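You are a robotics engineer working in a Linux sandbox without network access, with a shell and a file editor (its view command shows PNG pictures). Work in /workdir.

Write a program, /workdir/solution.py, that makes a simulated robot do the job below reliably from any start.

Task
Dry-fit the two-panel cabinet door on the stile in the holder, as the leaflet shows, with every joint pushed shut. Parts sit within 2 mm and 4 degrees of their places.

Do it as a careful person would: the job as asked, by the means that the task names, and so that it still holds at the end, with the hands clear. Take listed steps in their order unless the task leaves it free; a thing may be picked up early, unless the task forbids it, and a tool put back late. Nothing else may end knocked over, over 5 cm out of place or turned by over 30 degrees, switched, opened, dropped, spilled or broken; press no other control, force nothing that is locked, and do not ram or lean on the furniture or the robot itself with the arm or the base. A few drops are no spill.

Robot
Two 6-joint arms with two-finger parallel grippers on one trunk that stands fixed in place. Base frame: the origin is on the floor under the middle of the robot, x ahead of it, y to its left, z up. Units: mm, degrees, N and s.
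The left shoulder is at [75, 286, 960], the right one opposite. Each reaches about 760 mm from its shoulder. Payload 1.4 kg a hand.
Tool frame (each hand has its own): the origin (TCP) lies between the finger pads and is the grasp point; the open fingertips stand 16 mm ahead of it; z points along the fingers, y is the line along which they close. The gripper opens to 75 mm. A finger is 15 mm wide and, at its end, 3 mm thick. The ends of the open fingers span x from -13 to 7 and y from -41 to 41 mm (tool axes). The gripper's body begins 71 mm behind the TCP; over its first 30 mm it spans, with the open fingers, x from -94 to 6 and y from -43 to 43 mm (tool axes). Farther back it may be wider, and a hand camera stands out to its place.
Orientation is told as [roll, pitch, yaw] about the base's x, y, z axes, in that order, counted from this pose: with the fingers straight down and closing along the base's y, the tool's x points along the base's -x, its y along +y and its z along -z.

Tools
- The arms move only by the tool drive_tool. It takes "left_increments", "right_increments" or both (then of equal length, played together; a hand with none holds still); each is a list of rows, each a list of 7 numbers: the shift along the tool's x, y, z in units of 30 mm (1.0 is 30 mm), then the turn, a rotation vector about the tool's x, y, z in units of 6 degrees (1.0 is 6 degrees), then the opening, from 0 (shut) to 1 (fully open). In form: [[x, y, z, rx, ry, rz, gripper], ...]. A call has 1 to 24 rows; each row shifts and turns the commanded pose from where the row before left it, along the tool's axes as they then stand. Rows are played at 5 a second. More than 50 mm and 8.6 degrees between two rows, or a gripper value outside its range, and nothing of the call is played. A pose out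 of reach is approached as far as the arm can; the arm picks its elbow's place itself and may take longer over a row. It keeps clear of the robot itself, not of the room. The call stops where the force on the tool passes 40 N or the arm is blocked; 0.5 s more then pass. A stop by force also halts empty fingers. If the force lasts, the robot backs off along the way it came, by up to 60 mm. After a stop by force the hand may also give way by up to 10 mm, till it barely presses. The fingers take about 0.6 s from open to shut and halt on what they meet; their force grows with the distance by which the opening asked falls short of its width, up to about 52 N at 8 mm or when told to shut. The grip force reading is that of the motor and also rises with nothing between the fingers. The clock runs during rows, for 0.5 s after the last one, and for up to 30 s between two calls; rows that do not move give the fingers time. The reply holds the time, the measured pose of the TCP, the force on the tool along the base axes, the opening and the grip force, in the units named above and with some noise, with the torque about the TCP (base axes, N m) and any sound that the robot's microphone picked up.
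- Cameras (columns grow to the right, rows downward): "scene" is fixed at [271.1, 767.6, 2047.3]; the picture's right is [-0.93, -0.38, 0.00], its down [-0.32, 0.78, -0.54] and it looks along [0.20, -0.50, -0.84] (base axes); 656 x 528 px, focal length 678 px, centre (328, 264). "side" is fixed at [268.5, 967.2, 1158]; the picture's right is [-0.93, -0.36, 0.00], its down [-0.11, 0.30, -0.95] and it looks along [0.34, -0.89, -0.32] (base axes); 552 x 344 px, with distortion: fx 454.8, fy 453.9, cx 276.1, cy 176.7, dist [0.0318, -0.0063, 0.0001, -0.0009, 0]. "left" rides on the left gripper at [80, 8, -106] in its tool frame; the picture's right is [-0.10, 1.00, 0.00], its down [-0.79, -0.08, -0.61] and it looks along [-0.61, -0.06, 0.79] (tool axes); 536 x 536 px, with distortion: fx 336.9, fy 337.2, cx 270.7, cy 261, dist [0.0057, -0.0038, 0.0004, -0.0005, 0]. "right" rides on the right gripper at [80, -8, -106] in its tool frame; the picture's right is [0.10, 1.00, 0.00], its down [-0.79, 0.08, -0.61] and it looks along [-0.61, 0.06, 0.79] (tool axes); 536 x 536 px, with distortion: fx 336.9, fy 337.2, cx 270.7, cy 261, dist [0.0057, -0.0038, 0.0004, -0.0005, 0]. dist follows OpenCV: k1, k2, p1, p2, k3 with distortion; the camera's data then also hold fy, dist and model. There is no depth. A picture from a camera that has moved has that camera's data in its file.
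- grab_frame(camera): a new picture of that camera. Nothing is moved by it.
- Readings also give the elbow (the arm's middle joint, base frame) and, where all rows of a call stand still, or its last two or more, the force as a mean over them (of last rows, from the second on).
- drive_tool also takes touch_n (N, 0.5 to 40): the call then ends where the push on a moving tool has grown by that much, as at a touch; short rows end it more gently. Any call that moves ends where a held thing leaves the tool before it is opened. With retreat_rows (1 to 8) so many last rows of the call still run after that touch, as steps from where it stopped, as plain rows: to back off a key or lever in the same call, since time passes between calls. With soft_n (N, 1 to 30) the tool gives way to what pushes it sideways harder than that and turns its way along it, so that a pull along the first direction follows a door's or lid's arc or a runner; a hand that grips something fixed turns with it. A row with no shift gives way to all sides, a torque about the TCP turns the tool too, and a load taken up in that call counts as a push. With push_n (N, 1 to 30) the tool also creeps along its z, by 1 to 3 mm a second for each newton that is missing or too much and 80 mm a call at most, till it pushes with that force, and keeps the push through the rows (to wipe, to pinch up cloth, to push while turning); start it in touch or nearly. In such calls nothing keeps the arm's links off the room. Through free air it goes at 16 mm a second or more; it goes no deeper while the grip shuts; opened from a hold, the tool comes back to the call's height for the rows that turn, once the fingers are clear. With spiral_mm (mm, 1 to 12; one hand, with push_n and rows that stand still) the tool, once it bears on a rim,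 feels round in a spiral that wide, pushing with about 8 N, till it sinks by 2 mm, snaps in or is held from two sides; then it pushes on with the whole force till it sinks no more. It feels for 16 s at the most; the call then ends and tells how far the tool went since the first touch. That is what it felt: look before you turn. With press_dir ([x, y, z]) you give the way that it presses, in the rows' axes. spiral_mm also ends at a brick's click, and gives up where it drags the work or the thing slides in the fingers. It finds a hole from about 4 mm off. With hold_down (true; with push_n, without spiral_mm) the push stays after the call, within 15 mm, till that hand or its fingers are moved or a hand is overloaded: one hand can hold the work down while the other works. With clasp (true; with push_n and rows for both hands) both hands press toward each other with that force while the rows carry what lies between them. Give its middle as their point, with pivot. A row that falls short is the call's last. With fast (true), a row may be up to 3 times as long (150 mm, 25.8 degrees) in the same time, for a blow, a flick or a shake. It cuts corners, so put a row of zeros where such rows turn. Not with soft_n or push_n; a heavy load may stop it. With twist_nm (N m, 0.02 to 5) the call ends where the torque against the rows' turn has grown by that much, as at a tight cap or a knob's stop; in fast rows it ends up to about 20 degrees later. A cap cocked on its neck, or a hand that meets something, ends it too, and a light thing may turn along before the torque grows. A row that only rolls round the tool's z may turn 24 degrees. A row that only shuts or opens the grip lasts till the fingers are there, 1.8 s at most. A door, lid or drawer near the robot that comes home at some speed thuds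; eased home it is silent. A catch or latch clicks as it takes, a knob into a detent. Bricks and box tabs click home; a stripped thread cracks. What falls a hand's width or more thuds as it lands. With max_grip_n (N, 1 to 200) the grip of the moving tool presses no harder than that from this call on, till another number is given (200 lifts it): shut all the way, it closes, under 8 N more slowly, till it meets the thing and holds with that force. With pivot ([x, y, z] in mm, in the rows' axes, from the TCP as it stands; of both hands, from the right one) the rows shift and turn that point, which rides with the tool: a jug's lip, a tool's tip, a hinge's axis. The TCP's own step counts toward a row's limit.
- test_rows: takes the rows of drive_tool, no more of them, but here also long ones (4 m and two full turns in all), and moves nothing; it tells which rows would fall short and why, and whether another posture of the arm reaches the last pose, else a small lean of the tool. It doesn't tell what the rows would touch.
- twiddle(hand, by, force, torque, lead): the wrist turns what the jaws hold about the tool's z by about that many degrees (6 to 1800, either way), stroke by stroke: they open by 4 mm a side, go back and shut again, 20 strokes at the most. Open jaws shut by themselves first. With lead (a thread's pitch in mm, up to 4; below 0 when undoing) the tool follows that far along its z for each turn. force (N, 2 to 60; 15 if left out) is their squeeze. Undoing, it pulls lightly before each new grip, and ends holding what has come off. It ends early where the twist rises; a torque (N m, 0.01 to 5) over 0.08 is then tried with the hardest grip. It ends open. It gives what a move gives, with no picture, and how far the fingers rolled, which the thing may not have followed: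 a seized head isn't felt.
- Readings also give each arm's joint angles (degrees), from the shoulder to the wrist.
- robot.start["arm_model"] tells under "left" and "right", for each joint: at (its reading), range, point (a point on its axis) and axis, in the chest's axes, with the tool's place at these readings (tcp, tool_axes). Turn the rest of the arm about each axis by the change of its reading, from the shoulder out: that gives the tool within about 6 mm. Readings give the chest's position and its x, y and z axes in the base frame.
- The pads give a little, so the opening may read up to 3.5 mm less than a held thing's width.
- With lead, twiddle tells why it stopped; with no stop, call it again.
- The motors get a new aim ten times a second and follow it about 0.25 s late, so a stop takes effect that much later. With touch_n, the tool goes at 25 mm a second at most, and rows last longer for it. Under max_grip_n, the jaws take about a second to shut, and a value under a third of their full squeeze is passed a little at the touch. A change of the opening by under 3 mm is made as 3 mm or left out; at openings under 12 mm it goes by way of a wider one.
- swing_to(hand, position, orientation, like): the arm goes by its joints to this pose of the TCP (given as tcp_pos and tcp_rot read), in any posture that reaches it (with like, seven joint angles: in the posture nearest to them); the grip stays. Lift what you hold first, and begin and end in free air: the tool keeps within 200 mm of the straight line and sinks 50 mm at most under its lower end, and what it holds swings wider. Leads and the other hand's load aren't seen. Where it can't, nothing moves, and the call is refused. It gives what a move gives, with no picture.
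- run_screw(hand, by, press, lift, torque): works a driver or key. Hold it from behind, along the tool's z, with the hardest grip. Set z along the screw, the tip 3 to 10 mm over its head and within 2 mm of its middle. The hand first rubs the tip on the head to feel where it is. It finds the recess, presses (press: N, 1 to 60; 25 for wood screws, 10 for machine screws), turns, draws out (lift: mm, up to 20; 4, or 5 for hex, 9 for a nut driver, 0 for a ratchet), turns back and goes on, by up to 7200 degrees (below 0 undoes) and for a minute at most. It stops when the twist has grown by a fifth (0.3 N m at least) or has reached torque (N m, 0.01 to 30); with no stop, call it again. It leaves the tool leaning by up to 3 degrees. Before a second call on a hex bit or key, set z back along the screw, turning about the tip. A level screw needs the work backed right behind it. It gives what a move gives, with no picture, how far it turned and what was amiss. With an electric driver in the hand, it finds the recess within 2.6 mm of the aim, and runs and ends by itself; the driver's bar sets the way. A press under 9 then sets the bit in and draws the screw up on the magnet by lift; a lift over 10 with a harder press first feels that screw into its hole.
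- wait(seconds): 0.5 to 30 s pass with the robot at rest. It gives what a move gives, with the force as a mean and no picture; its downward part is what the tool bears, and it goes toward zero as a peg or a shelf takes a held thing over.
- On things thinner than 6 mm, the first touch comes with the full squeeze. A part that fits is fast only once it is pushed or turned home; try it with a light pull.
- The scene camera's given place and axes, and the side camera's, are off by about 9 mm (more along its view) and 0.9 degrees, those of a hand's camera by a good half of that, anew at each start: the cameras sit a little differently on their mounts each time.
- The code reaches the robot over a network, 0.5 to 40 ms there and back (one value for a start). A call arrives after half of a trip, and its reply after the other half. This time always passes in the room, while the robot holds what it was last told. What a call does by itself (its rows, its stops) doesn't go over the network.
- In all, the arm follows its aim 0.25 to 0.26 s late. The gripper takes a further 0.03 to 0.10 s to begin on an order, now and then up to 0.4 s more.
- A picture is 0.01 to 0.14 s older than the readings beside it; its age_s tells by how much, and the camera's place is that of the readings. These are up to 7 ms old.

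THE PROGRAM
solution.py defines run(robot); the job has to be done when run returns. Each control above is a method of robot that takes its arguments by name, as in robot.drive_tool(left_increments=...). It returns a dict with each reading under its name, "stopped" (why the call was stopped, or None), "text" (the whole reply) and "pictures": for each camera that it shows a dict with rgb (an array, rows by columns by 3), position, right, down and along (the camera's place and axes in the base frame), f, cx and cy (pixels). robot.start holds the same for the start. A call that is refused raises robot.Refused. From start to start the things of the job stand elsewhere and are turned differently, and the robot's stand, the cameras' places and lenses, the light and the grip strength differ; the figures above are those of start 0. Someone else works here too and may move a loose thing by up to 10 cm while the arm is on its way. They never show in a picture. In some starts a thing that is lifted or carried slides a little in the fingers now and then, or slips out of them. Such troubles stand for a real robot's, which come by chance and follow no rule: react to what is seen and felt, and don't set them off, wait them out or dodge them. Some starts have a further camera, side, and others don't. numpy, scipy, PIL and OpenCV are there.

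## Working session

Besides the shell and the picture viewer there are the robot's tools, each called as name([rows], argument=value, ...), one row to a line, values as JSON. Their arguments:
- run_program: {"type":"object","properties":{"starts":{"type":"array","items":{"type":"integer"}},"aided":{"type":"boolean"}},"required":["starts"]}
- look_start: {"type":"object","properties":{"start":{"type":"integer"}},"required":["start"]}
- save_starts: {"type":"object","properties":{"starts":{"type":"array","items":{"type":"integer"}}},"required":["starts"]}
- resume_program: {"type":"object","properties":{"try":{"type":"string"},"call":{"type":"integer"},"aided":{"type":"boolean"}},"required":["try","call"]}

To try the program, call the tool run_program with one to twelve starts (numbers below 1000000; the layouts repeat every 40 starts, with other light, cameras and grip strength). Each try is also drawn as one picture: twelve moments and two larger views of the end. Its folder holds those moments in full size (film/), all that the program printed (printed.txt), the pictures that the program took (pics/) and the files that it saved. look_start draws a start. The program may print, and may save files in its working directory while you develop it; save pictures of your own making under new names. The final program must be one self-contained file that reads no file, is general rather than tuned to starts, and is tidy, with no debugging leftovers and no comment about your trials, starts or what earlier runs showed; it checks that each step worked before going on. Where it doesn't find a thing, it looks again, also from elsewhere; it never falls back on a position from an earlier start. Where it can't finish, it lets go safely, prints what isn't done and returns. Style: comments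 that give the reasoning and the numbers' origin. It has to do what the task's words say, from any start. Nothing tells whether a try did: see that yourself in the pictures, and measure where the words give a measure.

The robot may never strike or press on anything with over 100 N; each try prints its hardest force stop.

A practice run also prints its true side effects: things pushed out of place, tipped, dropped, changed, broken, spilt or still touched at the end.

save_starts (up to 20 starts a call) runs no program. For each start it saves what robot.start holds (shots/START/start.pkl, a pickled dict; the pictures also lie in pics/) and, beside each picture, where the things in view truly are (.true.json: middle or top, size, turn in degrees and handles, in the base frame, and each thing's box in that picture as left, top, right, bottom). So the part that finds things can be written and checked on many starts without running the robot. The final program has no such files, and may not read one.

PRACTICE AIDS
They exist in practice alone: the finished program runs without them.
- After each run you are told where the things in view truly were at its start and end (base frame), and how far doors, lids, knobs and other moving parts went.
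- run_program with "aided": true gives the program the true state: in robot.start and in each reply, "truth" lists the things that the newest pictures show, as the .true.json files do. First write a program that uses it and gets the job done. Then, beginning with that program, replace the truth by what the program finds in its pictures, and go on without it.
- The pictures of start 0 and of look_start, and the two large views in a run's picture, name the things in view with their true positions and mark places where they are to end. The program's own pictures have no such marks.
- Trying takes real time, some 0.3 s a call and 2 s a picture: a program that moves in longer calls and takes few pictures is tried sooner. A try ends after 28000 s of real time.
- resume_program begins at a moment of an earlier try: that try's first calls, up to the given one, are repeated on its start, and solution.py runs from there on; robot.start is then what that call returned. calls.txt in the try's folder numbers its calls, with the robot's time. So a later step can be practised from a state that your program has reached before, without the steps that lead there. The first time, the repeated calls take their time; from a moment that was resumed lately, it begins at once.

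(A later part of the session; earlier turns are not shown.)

View /workdir/dev/m.png

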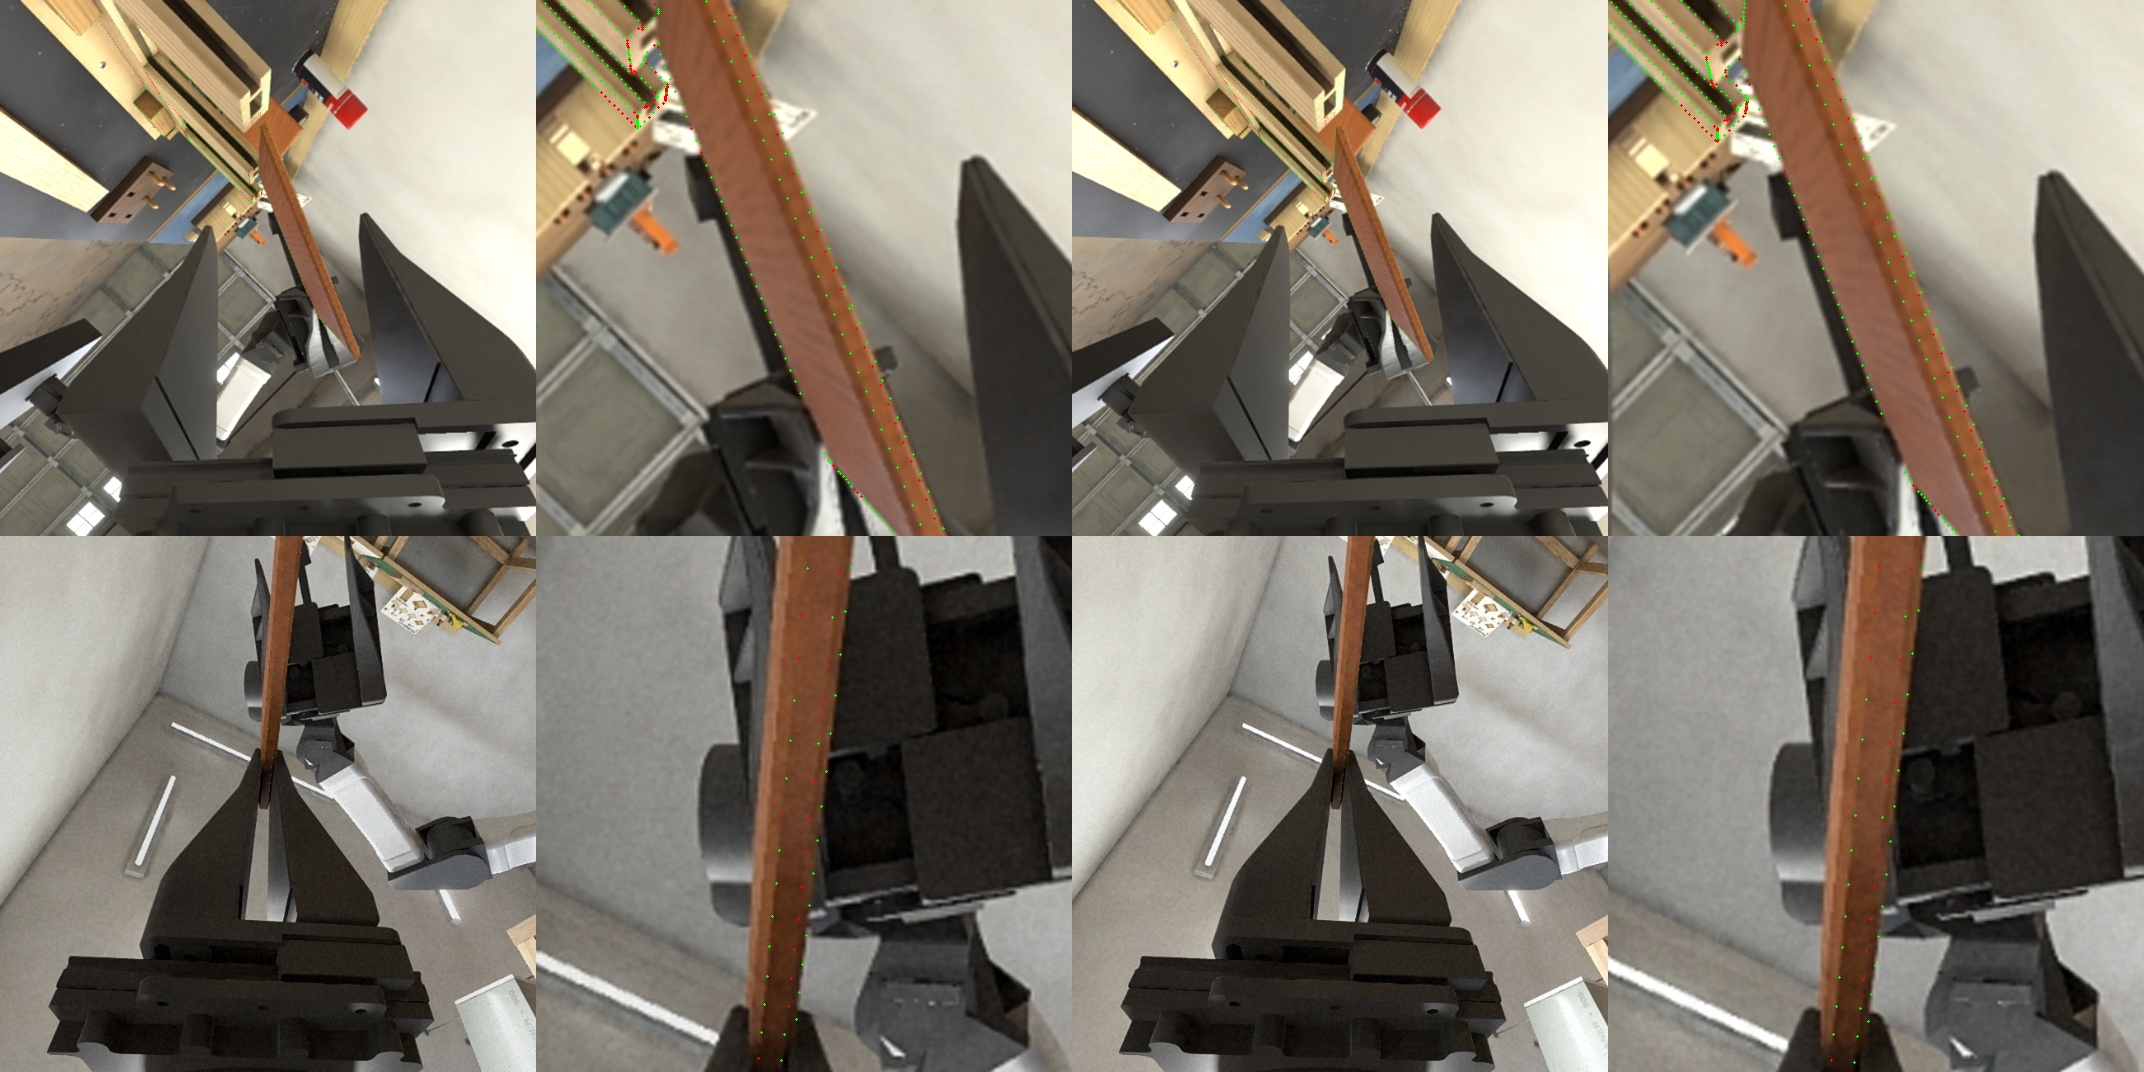

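```bash
cd /workdir && cat src/k_finding.py
```

```text
# ---------------------------------------------------------------------------
# Finding things anywhere on the bench
# ---------------------------------------------------------------------------

BENCH = np.array([(-275, -640), (400, 640)])        # the bench top, measured from the holder
WORKTOP = np.array([(-275, -620), (270, 620)])      # that part of it where an arm can get at things
REACHED = np.array([(-175, -250), (175, 250)])      # where a holder can be, measured from MIDDLE
SURE, LIKELY = 0.55, 0.38                           # true finds have a merit of 0.5 to 0.9
MOUNTING = np.array([9, 9, 15, 0.9, 0.9, 0.9])      # how far the scene camera is off its data
GROOVE_SHADE = 0.9                                  # grooves show darker than this, grain lighter
UNKNOWN = 0.35                                      # the share of any colour where nothing is seen


def ramp(value, low, high):
    return np.clip((value - low) / (high - low), 0, 1)


def materials(view, centre):
    """How much each pixel looks like each material. The grey bench sets the white balance."""
    rgb = cv2.GaussianBlur(view.rgb.astype(np.float32), (0, 0), 1.0) + 1
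    spots = np.column_stack(grid(range(-200, 300, 10), range(-560, 561, 10), [TABLE])) + (*centre, 0)
    u, v = view.project(spots[view.shows(spots)]).astype(int).T
    samples = rgb[v, u][np.argsort(rgb[v, u].sum(1))]
    clipped = ramp(rgb.max(2), 225, 250)                # overexposed wood turns white
    rgb /= np.median(samples[len(samples) // 10:len(samples) * 6 // 10], axis=0)
    light, (r, g, b) = rgb.mean(2), np.moveaxis(rgb / rgb.sum(2, keepdims=True), 2, 0)
    # Against the bench, r - b is 0.06 to 0.2 for wood and over 0.26 for the stained panels.
    orange, red = ramp(r - b, 0.21, 0.27), ramp(r - g, 0.32, 0.4)
    wood = ramp(r - b + 0.05 * clipped, 0.035, 0.075) * (1 - orange)
    return {"wood": wood * ramp(light, 1.1, 1.9),
            "beech": ramp(r - b + 0.05 * clipped, 0.06, 0.1) * ramp(light, 1.3, 2.0),
            "brown": wood * (1 - ramp(light, 1.9, 2.4)), "orange": orange * (1 - red),
            "white": (1 - ramp(r - b, 0.1, 0.16)) * ramp(light, 1.6, 2.4)}


def sample(view, image, points):
    """The image's values where the points are seen (... x n x 3)."""
    uv = view.project(points.astype(np.float32)).astype(np.float32).reshape(-1, points.shape[-2], 2)
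    values = [cv2.remap(image, uv[at:at + 30000], None, cv2.INTER_NEAREST, borderValue=UNKNOWN)
              for at in range(0, len(uv), 30000)]
    return np.concatenate(values).reshape(points.shape[:-1])


def carried(group, motion):
    """Copies of a group of bodies, moved; the first carries the others."""
    copies = [copy.copy(body) for body in group]
    for body in copies:
        body.T, body.carrier = motion @ body.T, None if body is copies[0] else copies[0]
    return copies


def surface(body):
    """Points spread over a body's top, or over its face if it is a sheet."""
    points = np.column_stack(grid(*[np.linspace(-0.75, 0.75, 3 + int(h / 60)) * h
                                    for h in body.shape.half])) + body.shape.middle
    if body.shape is LEAFLET:
        points[:, 1] = 0.57 * points[:, 2] - 96
    points = apply(body.T, points)
    if body.shape is not LEAFLET and body.carrier is None:
        points[:, 2] = apply(body.T, body.shape.hulls[0])[:, 2].max()
    elif body.carrier:
        points = points[points[:, 2] > points[:, 2].mean() + 1]
    return np.unique(points.round(), axis=0)


class Search:
    """Looks through one picture. What known bodies cover counts neither for nor against a find."""

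    def __init__(self, cell, view):
        self.cell, self.view = cell, view
        self.colours = materials(view, cell.centre)

    def uncovered(self, but=()):
        covered = np.zeros(self.view.rgb.shape[:2], np.uint8)
        for body in self.cell.bodies + self.view.screens:
            for hull in body.shape.hulls if body not in but else ():
                points = apply(body.T, hull)
                if (apply(inv(self.view.T), points)[:, 2] > 5).all():
                    cv2.fillConvexPoly(covered, cv2.convexHull(
                        self.view.project(points).round().astype(np.int32)), 1)
        return {name: np.where(covered, UNKNOWN, image) for name, image in self.colours.items()}

    def filling(self, colours, group, places):
        """How well the bodies' own colours fill them, with the group shifted to each place."""
        return np.mean([sample(self.view, colours[body.shape.colour], surface(body) + places[:, None])
                        .mean(1) for body in group], 0)

    def guesses(self, colours, group, count):
        """The likeliest places for a group: its colours lie inside its outline, and not outside."""
        view, found, kept = copy.copy(self.view), [], []
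        view.screens, size = [], norm(group[0].shape.half[:2] if group[0].shape is LEAFLET
                                      else group[0].shape.half)
        step = np.clip(size / 12, 3, 12)
        area = self.cell.centre + {HOLDER: REACHED, LEAFLET: BENCH}.get(group[0].shape, WORKTOP)
        places = np.column_stack(grid(*(np.arange(*ends, step) for ends in area.T), [0]))
        middle = sample(view, cv2.dilate(colours[group[-1].shape.colour], np.ones((9, 9))),
                        (places + group[0].T[:3, 3] + Z * group[0].shape.middle[2])[:, None])
        places = places[(middle[:, 0] >= UNKNOWN) | (len(group) > 1)]
        eye, sight = view.T[:3, 3], view.T[:3, 2]
        ahead = (eye + sight * (TABLE - eye[2]) / min(sight[2], -0.3)) * (1, 1, 0)
        lopsided = norm(sum(body.T[:2, 3] for body in group)) > 12      # a tray that is partly empty
        for yaw in np.arange(-180, 180 * lopsided, min(step / size / DEG, 15)) if len(places) else ():
            turned = carried(group, pose(rz(yaw)))
            filled = self.filling(colours, turned, places)
            index = np.argsort(-filled)[:1500]
            near, score = places[index], filled[index] / 2
            probe = carried(turned, shift(*ahead))
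            for body in probe:
                edges = Edges(view, body, probe)
                index = np.flatnonzero(edges.outline)
                index = index[::len(index) // 36 + 1]
                for sign in (1, -1) if len(index) else ():
                    points = edges.P[index] - ahead - sign * 0.75 * step * unit(edges.rate[index])
                    score += sign / len(probe) * sample(view, colours[body.shape.colour],
                                                        points + near[:, None]).mean(1)
            found += [(score[i], *near[i, :2], yaw) for i in np.argsort(-score)[:60]]
        for _, x, y, yaw in sorted(found, reverse=True):
            if len(kept) < count and all(np.hypot(x - a, y - b) + abs(np.sin((yaw - c) * DEG)) * size
                                         > 2 * step for a, b, c in kept):
                kept.append((x, y, yaw))
                yield carried(group, pose(rz(yaw), (x, y, 0)))

    def likeness(self, colours, group):
        """Near 1 if a group's colours fill it and, for a loose part, do not go on past its ends."""
        lead, spill = group[0], 0
        if isinstance(lead, Part):
            line = np.outer((8, 14, 20, 26) + lead.shape.half.max(), EYE[lead.shape.half.argmax()])
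            spill = sample(self.view, colours[lead.shape.colour], apply(lead.T, [line, -line])).mean(1)
        return np.sqrt(self.filling(colours, group, 0 * EYE)[0]) * (1 - ramp(np.max(spill), 0.6, 1) / 3)

    def merit(self, group, colours, mm=6):
        """Fits a group to the picture; near 1 if all its edges and its colours are there."""
        lead = group[0]
        # Until the holder is found, the camera's own error goes into the bench's height and tilt.
        level = [mm / 6, 0.3, 0.3] if self.cell.holder else [12, 1.5, 1.5]
        freedom = Freedom(group, pose(EYE, lead.T[:3, 3]),
                          [mm, mm, *level, min(mm, 9) / norm(lead.shape.half) / DEG])
        scene = list(dict.fromkeys(self.cell.bodies + group))
        share, length = Fit([self.view], group, scene, [freedom], mm).support()
        return share * length / (length + 2) * self.likeness(colours, group)

    def gone(self, group):
        """Whether a group should show in the picture, and does not."""
        points, eye = surface(group[0]), self.view.T[:3, 3]
        others = [body for body in self.cell.bodies if body not in group] + self.view.screens
        if (self.view.shows(points) & (first_hit(eye, points, others) > 1)).mean() < 0.6:
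            return False
        before = [body.T for body in group]
        merit = self.merit(group, self.uncovered(group), 5 if group[0].examined else 12)
        moved = norm(before[0][:3, 3] - group[0].T[:3, 3])
        if merit < 0.5 or moved > 4: say('still', group[0].name, '%.2f' % merit, moved.round())
        if group[0].examined and moved < 8:     # what the hands' cameras told is more exact
            for body, T in zip(group, before):
                body.T = T
        else:
            group[0].examined = False
        return merit < 0.75 * LIKELY

    def best(self, group):
        """The merit of the group's likeliest place, in any of its stances, and a copy of it there."""
        colours, cell = self.uncovered(), self.cell
        lead = group[0]
        rivals = [(self.merit(guess, colours, max(6, norm(lead.shape.half) / 12)), guess)
                  for stance in stances(group)
                  for guess in self.guesses(colours, stance, 4 if cell.holder else 12)]
        rivals = [(merit, guess) for merit, guess in rivals if not overlaps(core(guess[0]), cell.bodies) and (
            not isinstance(lead, Part) or abs(at_rest(cell, guess[0]) - guess[0].T)[2, 3] < 7)]
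        # A part may also be in the seat that is next to be filled, or have dropped back into its tray.
        places = [(seat.T, None) for seat in cell.open_seats()[:1] if seat.kind.shape is lead.shape]
        if isinstance(lead, Part) and lead.home and lead.home[0] in cell.bodies:
            places.append((lead.home[0].T @ lead.home[1], lead.home[0]))
        for T, tray in places:
            guess = [Body(lead.name, lead.shape, T, tray)]
            if not overlaps(core(guess[0]), [body for body in cell.bodies if body.shape is lead.shape]):
                rivals.append((self.merit(guess, self.uncovered([tray, cell.holder]), 1.5), guess))
        # A find that a close look has not borne out is trusted less the next time.
        rivals = [(merit - 0.12 * sum(name == lead.name and norm(place - guess[0].T[:3, 3]) < 30
                                      for name, place in cell.mirages), guess) for merit, guess in rivals]
        merit, found = max(rivals, key=lambda rival: rival[0], default=(0, None))
        say('find', group[0].name, '%.2f' % merit, found and log6(found[0].T))
        return merit, found


def find(cell, group, pictures, allowance=0.0):
    """Goes through the pictures until one shows the group for sure; else the best find must do.

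    Returns the view in which it was found, or None.
    """
    best, found, view = LIKELY - allowance, [], None
    for search in pictures:
        merit, guess = search.best(group)
        if merit > best:
            best, found, view = merit, guess, search.view
        if best > SURE - allowance:
            break
    if found:
        for body, twin in zip(group, found):
            body.T = twin.T
        group[0].carrier = found[0].carrier
        cell.bodies += group
        cell.missing[:] = [other for other in cell.missing if other[0] is not group[0]]
    return view


def stances(group):
    """The ways in which a group can rest, each placed at the origin.

    A stile may also be on the holder's plate, or have toppled onto its blocks.
    """
    lead = group[0]
    if not isinstance(lead, Part):
        return [carried(group, shift(z=lead.T[2, 3]) @ inv(lead.T))]
    ways = [(rx(90), 0), (EYE, 0)] + {STILE: [(rx(90), PLATE), (EYE, PLATE), (rx(90), PLATE + BLOCKS)],
                                      PANEL: []}.get(lead.shape, [(ry(90), 0)])
    return [[Body(lead.name, lead.shape, pose(R, Z * (TABLE + up + np.abs(R[2]) @ lead.shape.half)))]
            for R, up in ways]


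def core(body):
    axis = body.shape.half.argmax()
    return apply(body.T, body.shape.middle
                 + np.outer(np.linspace(-0.8, 0.8, 20), EYE[axis] * body.shape.half))


def at_rest(cell, body):
    """The body's pose when it is set down on the bench, or on the holder if it is over that."""
    along, across, _ = np.abs(apply(inv(cell.holder.T), core(body))).T
    height = TABLE + PLATE * ((along < HOLDER.half[0]) & (across < HOLDER.half[1])).any()
    if abs(body.T[2, 1]) > 0.7 and ((np.abs(along - 110) < 30) & (across < 34)).any():
        height += BLOCKS                # lying flat, it does not fit between them
    return shift(z=height + np.abs(body.T[2, :3]) @ body.shape.half - body.T[2, 3]) @ body.T


def scene_view(cell):
    """A picture from the scene camera, which is first set right against what is well known."""
    for arm in cell.arms:
        cell.park(arm)
    view = cell.picture("scene")
    known = [body for body in cell.bodies if (body.carrier or body).examined]
    share = 1.0 if cell.scene is None else 0.5
    view.T = view.T if cell.scene is None else cell.scene
    if known:
        fit = Fit([view], known, cell.bodies, [Freedom([view], view.T, share * MOUNTING)], 25 * share)
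        if fit.support()[0] < 0.4:
            fit.place(0 * fit.x)
        cell.scene = view.T
    return view


def searches(cell):
    """One picture after the other: the hands' cameras look where the scene camera is not enough."""
    yield Search(cell, scene_view(cell))
    for x, y in ((110, 0), (-90, 0), (-90, 300), (200, 300), (-90, -330), (150, -330)):
        arm = cell.right if y < 0 else cell.left
        with contextlib.suppress(Setback):
            cell.park(arm.other)
            calibrate(cell, arm)
            points = (*cell.centre, TABLE) + corners((x - 90, y - 130, 0), (x + 90, y + 130, 0))
            cell.watch(arm, points, dips=(40, 52, 64), ranges=(340, 420, 500))
            views = [cell.view(arm)]
            if cell.holder:
                cell.look([arm], views=views)
            yield Search(cell, views[0])


def survey(cell):
    """Checks that everything is still where it was, searches for what is not, and examines that."""
    def needed(group):
        return group[-1].shape not in (BLOCK, STAND) or group[0] in cell.displaced

    def size(body):
        return norm(body.shape.half)

    for _ in range(3):
        pictures, = itertools.tee(searches(cell), 1)    # each copy of this begins at the first one
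        first = next(copy.copy(pictures))
        for body in cell.leaders():
            if not (body.jammed and body.examined) and first.gone(cell.group(body)):
                cell.lose(body)
        # Big things come first, as a small one may look like a piece of a big one.
        for group in sorted(cell.missing, key=lambda group: -size(group[0])):
            find(cell, group, copy.copy(pictures) if needed(group) else [first])
        for arm in cell.arms:
            calibrate(cell, arm)
        for body in sorted(cell.leaders(), key=lambda body: body.T[1, 3]):
            if not body.examined and body.shape is not LEAFLET:
                examine(cell, body)
        lacking = [group[0] for group in cell.missing if needed(group)]
        if not lacking:
            return
    for body in cell.leaders():
        if isinstance(body, Part) and size(body) < max(map(size, lacking)):
            cell.lose(body)
    del cell.mirages[::2]
    raise Setback("not found: " + ", ".join(body.name for body in lacking))


def find_holder(cell):
    """All else is measured from the holder, so an error in its place does no harm."""
    cell.holder, cell.scene, cell.bodies = None, None, []
    holder = Body("holder", HOLDER, shift(z=TABLE + 34.5))
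    view = find(cell, [holder], searches(cell), 0.05)
    if not view:
        raise Setback("the holder is not found")
    # It stands level on the bench; that it seems not to is the camera's error.
    level = pose(rz(log6(holder.T)[5]), (*holder.T[:2, 3], TABLE + 34.5))
    view.T, holder.T = level @ inv(holder.T) @ view.T, level
    Fit([view], [holder], [holder], [on_bench(holder, 30, 3), Freedom([view], view.T, MOUNTING)], 6)
    cell.holder, cell.seats, holder.examined = holder, seats(holder), True
    cell.mirages.append((holder.name, holder.T[:3, 3]))


def calibrate(cell, arm):
    """Learns where the arm's camera and fingers truly are, from five views of the holder."""
    postures = []
    if not arm.mounted:
        cell.park(arm.other)
        cell.find_fingers(arm)
    while cell.holder and len(arm.sightings) < 5:
        cell.park(arm.other)
        if len(postures) == 10:
            raise Setback(f"the {arm.name} camera does not find the holder")
        cell.watch(arm, apply(cell.holder.T, np.outer((-150, -50, 50, 150), X)), fresh=postures,
                   ranges=(190, 260, 340, 420))
        postures.append(arm.q)
        cell.look([arm], [], 30 if arm.sightings else 70)


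def groove_contrast(cell, views, part):
    """Above zero if a part's only groove is on the face where it is thought to be, else below.

    A face's middle is compared with its rims, which works in the shade too, where edges fade.
    """
    half, total = part.shape.half, 0
    along, out = (X, Z) if part.shape is STILE else (Z, X)
    for view, side in itertools.product(views, (1, -1)):
        line = np.outer(np.linspace(-0.85, 0.85, 40), along * half) + side * out * half
        strips = apply(part.T, line + np.outer((-6.8, 6.8, -2, 0, 2), Y)[:, None])
        eye, (a, b) = view.T[:3, 3], view.project(strips[:2])
        seen = np.abs((unit(np.gradient(a, axis=0)) * (b - a)[:, ::-1]) @ (1, -1)) > 7     # pixels wide
        for strip in strips[:2]:
            seen &= (view.shows(strip) & (first_hit(eye, strip, cell.bodies) > 1)
                     & (first_hit(eye, strip, view.screens, 2) > 1))
        if seen.sum() > 10:
            light = np.median(sample(view, view.channels[..., 0], strips[:, seen]), 1)
            total += side * (GROOVE_SHADE - light[2:].min() / light[:2].mean())
            say('groove', part.name, side, seen.sum(), light, '%.2f' % (light[2:].min() / light[:2].mean()))
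    return total


def rivals(cell, part):
    """All the ways in which a part that was seen from afar may truly lie, with their freedoms."""
    axis = part.shape.half.argmax()
    kinds = (NARROW_KIND, WIDE_KIND) if part.name == "rail" else (part.kind,)
    start = part.T
    for kind, roll in itertools.product(kinds, range(0, 360, 30)):
        rolled = start @ pose(turn(axis, roll))
        if roll < 180 or kind in (STILE_KIND, NARROW_KIND):
            part.kind, part.T = kind, rolled
            if roll % 90 == 0:
                part.T = at_rest(cell, part)
                yield cell.resting(part, 5), 1.0
            # It may also be propped up on something, which is less likely.
            part.T = rolled
            yield Freedom([part], rolled, [5, 5, 5, *(3 + 6 * EYE[axis])]), 0.93


def examine(cell, body):
    """A close look from the side shows just how a thing lies, and which face has the grooves."""
    group, postures, single = cell.group(body), [], isinstance(body, Part)
    found, grooved = body.T[:3, 3], 0 * Z       # the way that the groove faces, summed over the views
    arms = sorted(cell.arms, key=lambda arm: -arm.side * (body.T[1, 3] - cell.holder.T[1, 3]))
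    # Seen from above, a groove's lit wall looks like the wood beside it.
    low = (24, 32) if single else (40, 52)
    for arm, dips in ((arms[0], low), (arms[0], (36, 48)), (arms[1], low), (arms[0], (44, 60))):
        cell.park(arm.other)
        try:
            cell.watch(arm, np.vstack([apply(b.T, b.shape.vertices) for b in group]), fresh=postures,
                       across=[body.T[:3, body.shape.half.argmax()] * single], dips=dips,
                       ranges=(220, 280, 350, 420))
        except Setback:
            continue
        postures.append(arm.q)
        views = [cell.view(arm)]
        cell.look([arm], views=views)
        fit = Fit(views, group, cell.bodies, cell.loose(body, 12), 45)
        (share, length), clear = fit.support(), True
        if single:
            results = []
            for freedom, likelihood in rivals(cell, body):
                trial = Fit(views, group, cell.bodies, [freedom], 14)
                results.append((trial.evidence(group) * likelihood, trial.support(), body.kind, body.T))
            evidence, (share, length), body.kind, body.T = max(results, key=lambda result: result[0])
            margin = min(evidence - e for e, _, kind, T in results
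                         if kind is not body.kind or abs(T[:3, 1] @ body.T[:3, 1]) < 0.77)
            clear = margin > 0.02 * evidence + 1
            if body.kind.lopsided:
                out = body.T[:3, 2 if body.shape is STILE else 0]
                grooved = grooved + groove_contrast(cell, views, body) * out
                body.T = body.T if grooved @ out >= 0 else body.T @ TWIST
                clear &= abs(grooved @ out) > 0.06 or dips[0] > 40
            say('   ', 'ev %.0f margin %.1f' % (evidence, margin), body.shape.half)
        search = Search(cell, views[0])
        likeness = search.likeness(search.uncovered(group), group)
        say('examine', body.name, arm.name, 'share %.2f/%d like %.2f' % (share, length, likeness), log6(body.T)); show(views, group, cell.bodies)
        # The dark trays' edges are faint; in front of a known body the colours tell little.
        if (share * likeness < (0.6 if single and share < 0.88 else 0.35 if single else 0.4)
                or length < norm(body.shape.half) / 2
                or overlaps(core(body), [other for other in cell.bodies if other not in group])):
            fit.place(0 * fit.x)
        elif clear:
            body.examined = True
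            return
    cell.mirages.append((body.name, found))
    cell.lose(body)
```

```bash
cd /workdir && ./trc 177 | grep "groove" | cut -c1-200; grep -h "groove rail" runs/04[5-9]*/trace.txt | awk '{print $NF}' | sort -n | tr '\n' ' '
```

```text
[44] groove stile 1 40 [97.2 118. 75.8 67.7 59.9] 0.56
[49] groove stile 1 40 [208.8 214.9 130.3 107.2 98.6] 0.47
[54] groove rail -1 39 [126.1 66.2 42. 47.8 50.7] 0.44
[59] groove rail 1 40 [79.9 112. 62.2 52.4 55.6] 0.55
[287] groove rail 1 17 [141.1 133.5 126.3 137.1 135.2] 0.92
[379] groove rail 1 18 [139.6 134.6 33.6 39.1 53.3] 0.25
0.14 0.17 0.18 0.19 0.20 0.20 0.21 0.22 0.23 0.23 0.23 0.24 0.25 0.26 0.26 0.26 0.26 0.26 0.27 0.27 0.27 0.27 0.27 0.28 0.29 0.29 0.29 0.29 0.29 0.29 0.29 0.29 0.29 0.30 0.30 0.30 0.30 0.30 0.30 0.30 0.31 0.31 0.32 0.32 0.32 0.32 0.32 0.32 0.32 0.32 0.33 0.34 0.34 0.34 0.34 0.34 0.35 0.36 0.36 0.36 0.37 0.37 0.37 0.37 0.40 0.40 0.40 0.42 0.43 0.44 0.44 0.44 0.45 0.45 0.45 0.45 0.46 0.46 0.46 0.46 0.47 0.47 0.47 0.48 0.48 0.48 0.48 0.49 0.50 0.50 0.50 0.50 0.50 0.50 0.51 0.52 0.53 0.53 0.55 0.55 0.55 0.55 0.55 0.58 0.58 0.58 0.58 0.59 0.60 0.61 0.64 0.65 0.68 0.73 0.73 0.74 0.75 0.78 0.87 0.88 0.88 0.89 0.90 0.92 0.93 0.93 0.93 0.93 0.94 0.94 0.96 0.98 0.98 0.99 0.99 0.99 0.99 0.99 0.99 1.00 1.00 1.00 1.00 1.01 1.01 1.01 1.01 1.01 1.01 1.01 1.01 1.02 1.02 1.02 1.02 1.02 1.03 1.03 1.03 1.03 1.03 1.03 1.03 1.03 1.04 1.04 1.04 1.04 1.04 1.04 1.04 1.05 1.05 1.05 1.06 1.06 1.07 1.08 
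```

```bash
cd /workdir && ./trc 177 | awk -F'[][]' '$2>=45 && $2<=60' | grep -v "still\|] above" | cut -c1-260; ls runs/049_start177 | head -50; grep -n "groove\|grooved" runs/049_start177/printed.txt | head
```

```text
[46] look L017 ['right'] True sup 0.82/271 cam 1.8/0.4 0.3s
[46] ev 218 margin 156.3 [180. 10. 22.5]
[46] examine stile right share 0.95/395 like 0.82 [640.6 76.9 774.5 -0.3 0.2 -91.2]
[46] show L018
[49] look L019 ['right'] True sup 0.77/351 cam 1.3/0.2 0.3s
[49] groove stile 1 40 [208.8 214.9 130.3 107.2 98.6] 0.47
[49] ev 149 margin 111.7 [180. 10. 22.5]
[49] examine stile right share 0.91/290 like 0.39 [641.5 76.4 774.9 -0.3 0.5 -91.]
[49] show L020
[54] look L021 ['left'] True sup 0.82/191 cam 2.0/0.1 0.2s
[54] groove rail -1 39 [126.1 66.2 42. 47.8 50.7] 0.44
[54] ev 47 margin 18.3 [22.5 10. 65.]
[54] examine rail left share 0.80/128 like 0.93 [512.8 331.7 753.6 69.7 70.6 69.5]
[54] show L022
[56] look L023 ['left'] True sup 0.84/154 cam 0.8/0.1 0.2s
[56] ev 117 margin 27.9 [28. 10. 65.]
[56] examine rail left share 0.94/233 like 0.89 [507.6 405.5 754.1 67.2 -70.6 -72.1]
[56] show L024
[59] look L025 ['left'] False sup 0.00/0 cam 0.0/0.0 0.1s
[59] groove rail 1 40 [79.9 112. 62.2 52.4 55.6] 0.55
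[59] ev 116 margin 14.4 [22.5 10. 65.]
[59] examine rail left share 0.91/226 like 1.00 [574.8 514.6 750.6 72.9 -63.6 -64.1]
[59] show L026
[59] show L027
[59] ===== lower stile
L001.jpg
L002.jpg
L003.jpg
L004.jpg
L005.jpg
L006.jpg
L007.jpg
L008.jpg
L009.jpg
L010.jpg
L011.jpg
L012.jpg
L013.jpg
L014.jpg
L015.jpg
L016.jpg
L017.jpg
L018.jpg
L019.jpg
L020.jpg
L021.jpg
L022.jpg
L023.jpg
L024.jpg
L025.jpg
L026.jpg
L027.jpg
L028.jpg
L029.jpg
L030.jpg
L031.jpg
L032.jpg
L033.jpg
L034.jpg
L035.jpg
L036.jpg
L037.jpg
L038.jpg
L039.jpg
L040.jpg
L041.jpg
L042.jpg
L043.jpg
L044.jpg
L045.jpg
L046.jpg
L047.jpg
L048.jpg
L049.jpg
L050.jpg
```

```bash
cd /workdir && ./mo 177 22 26 -s 0.9
```

```text
(no output)
```

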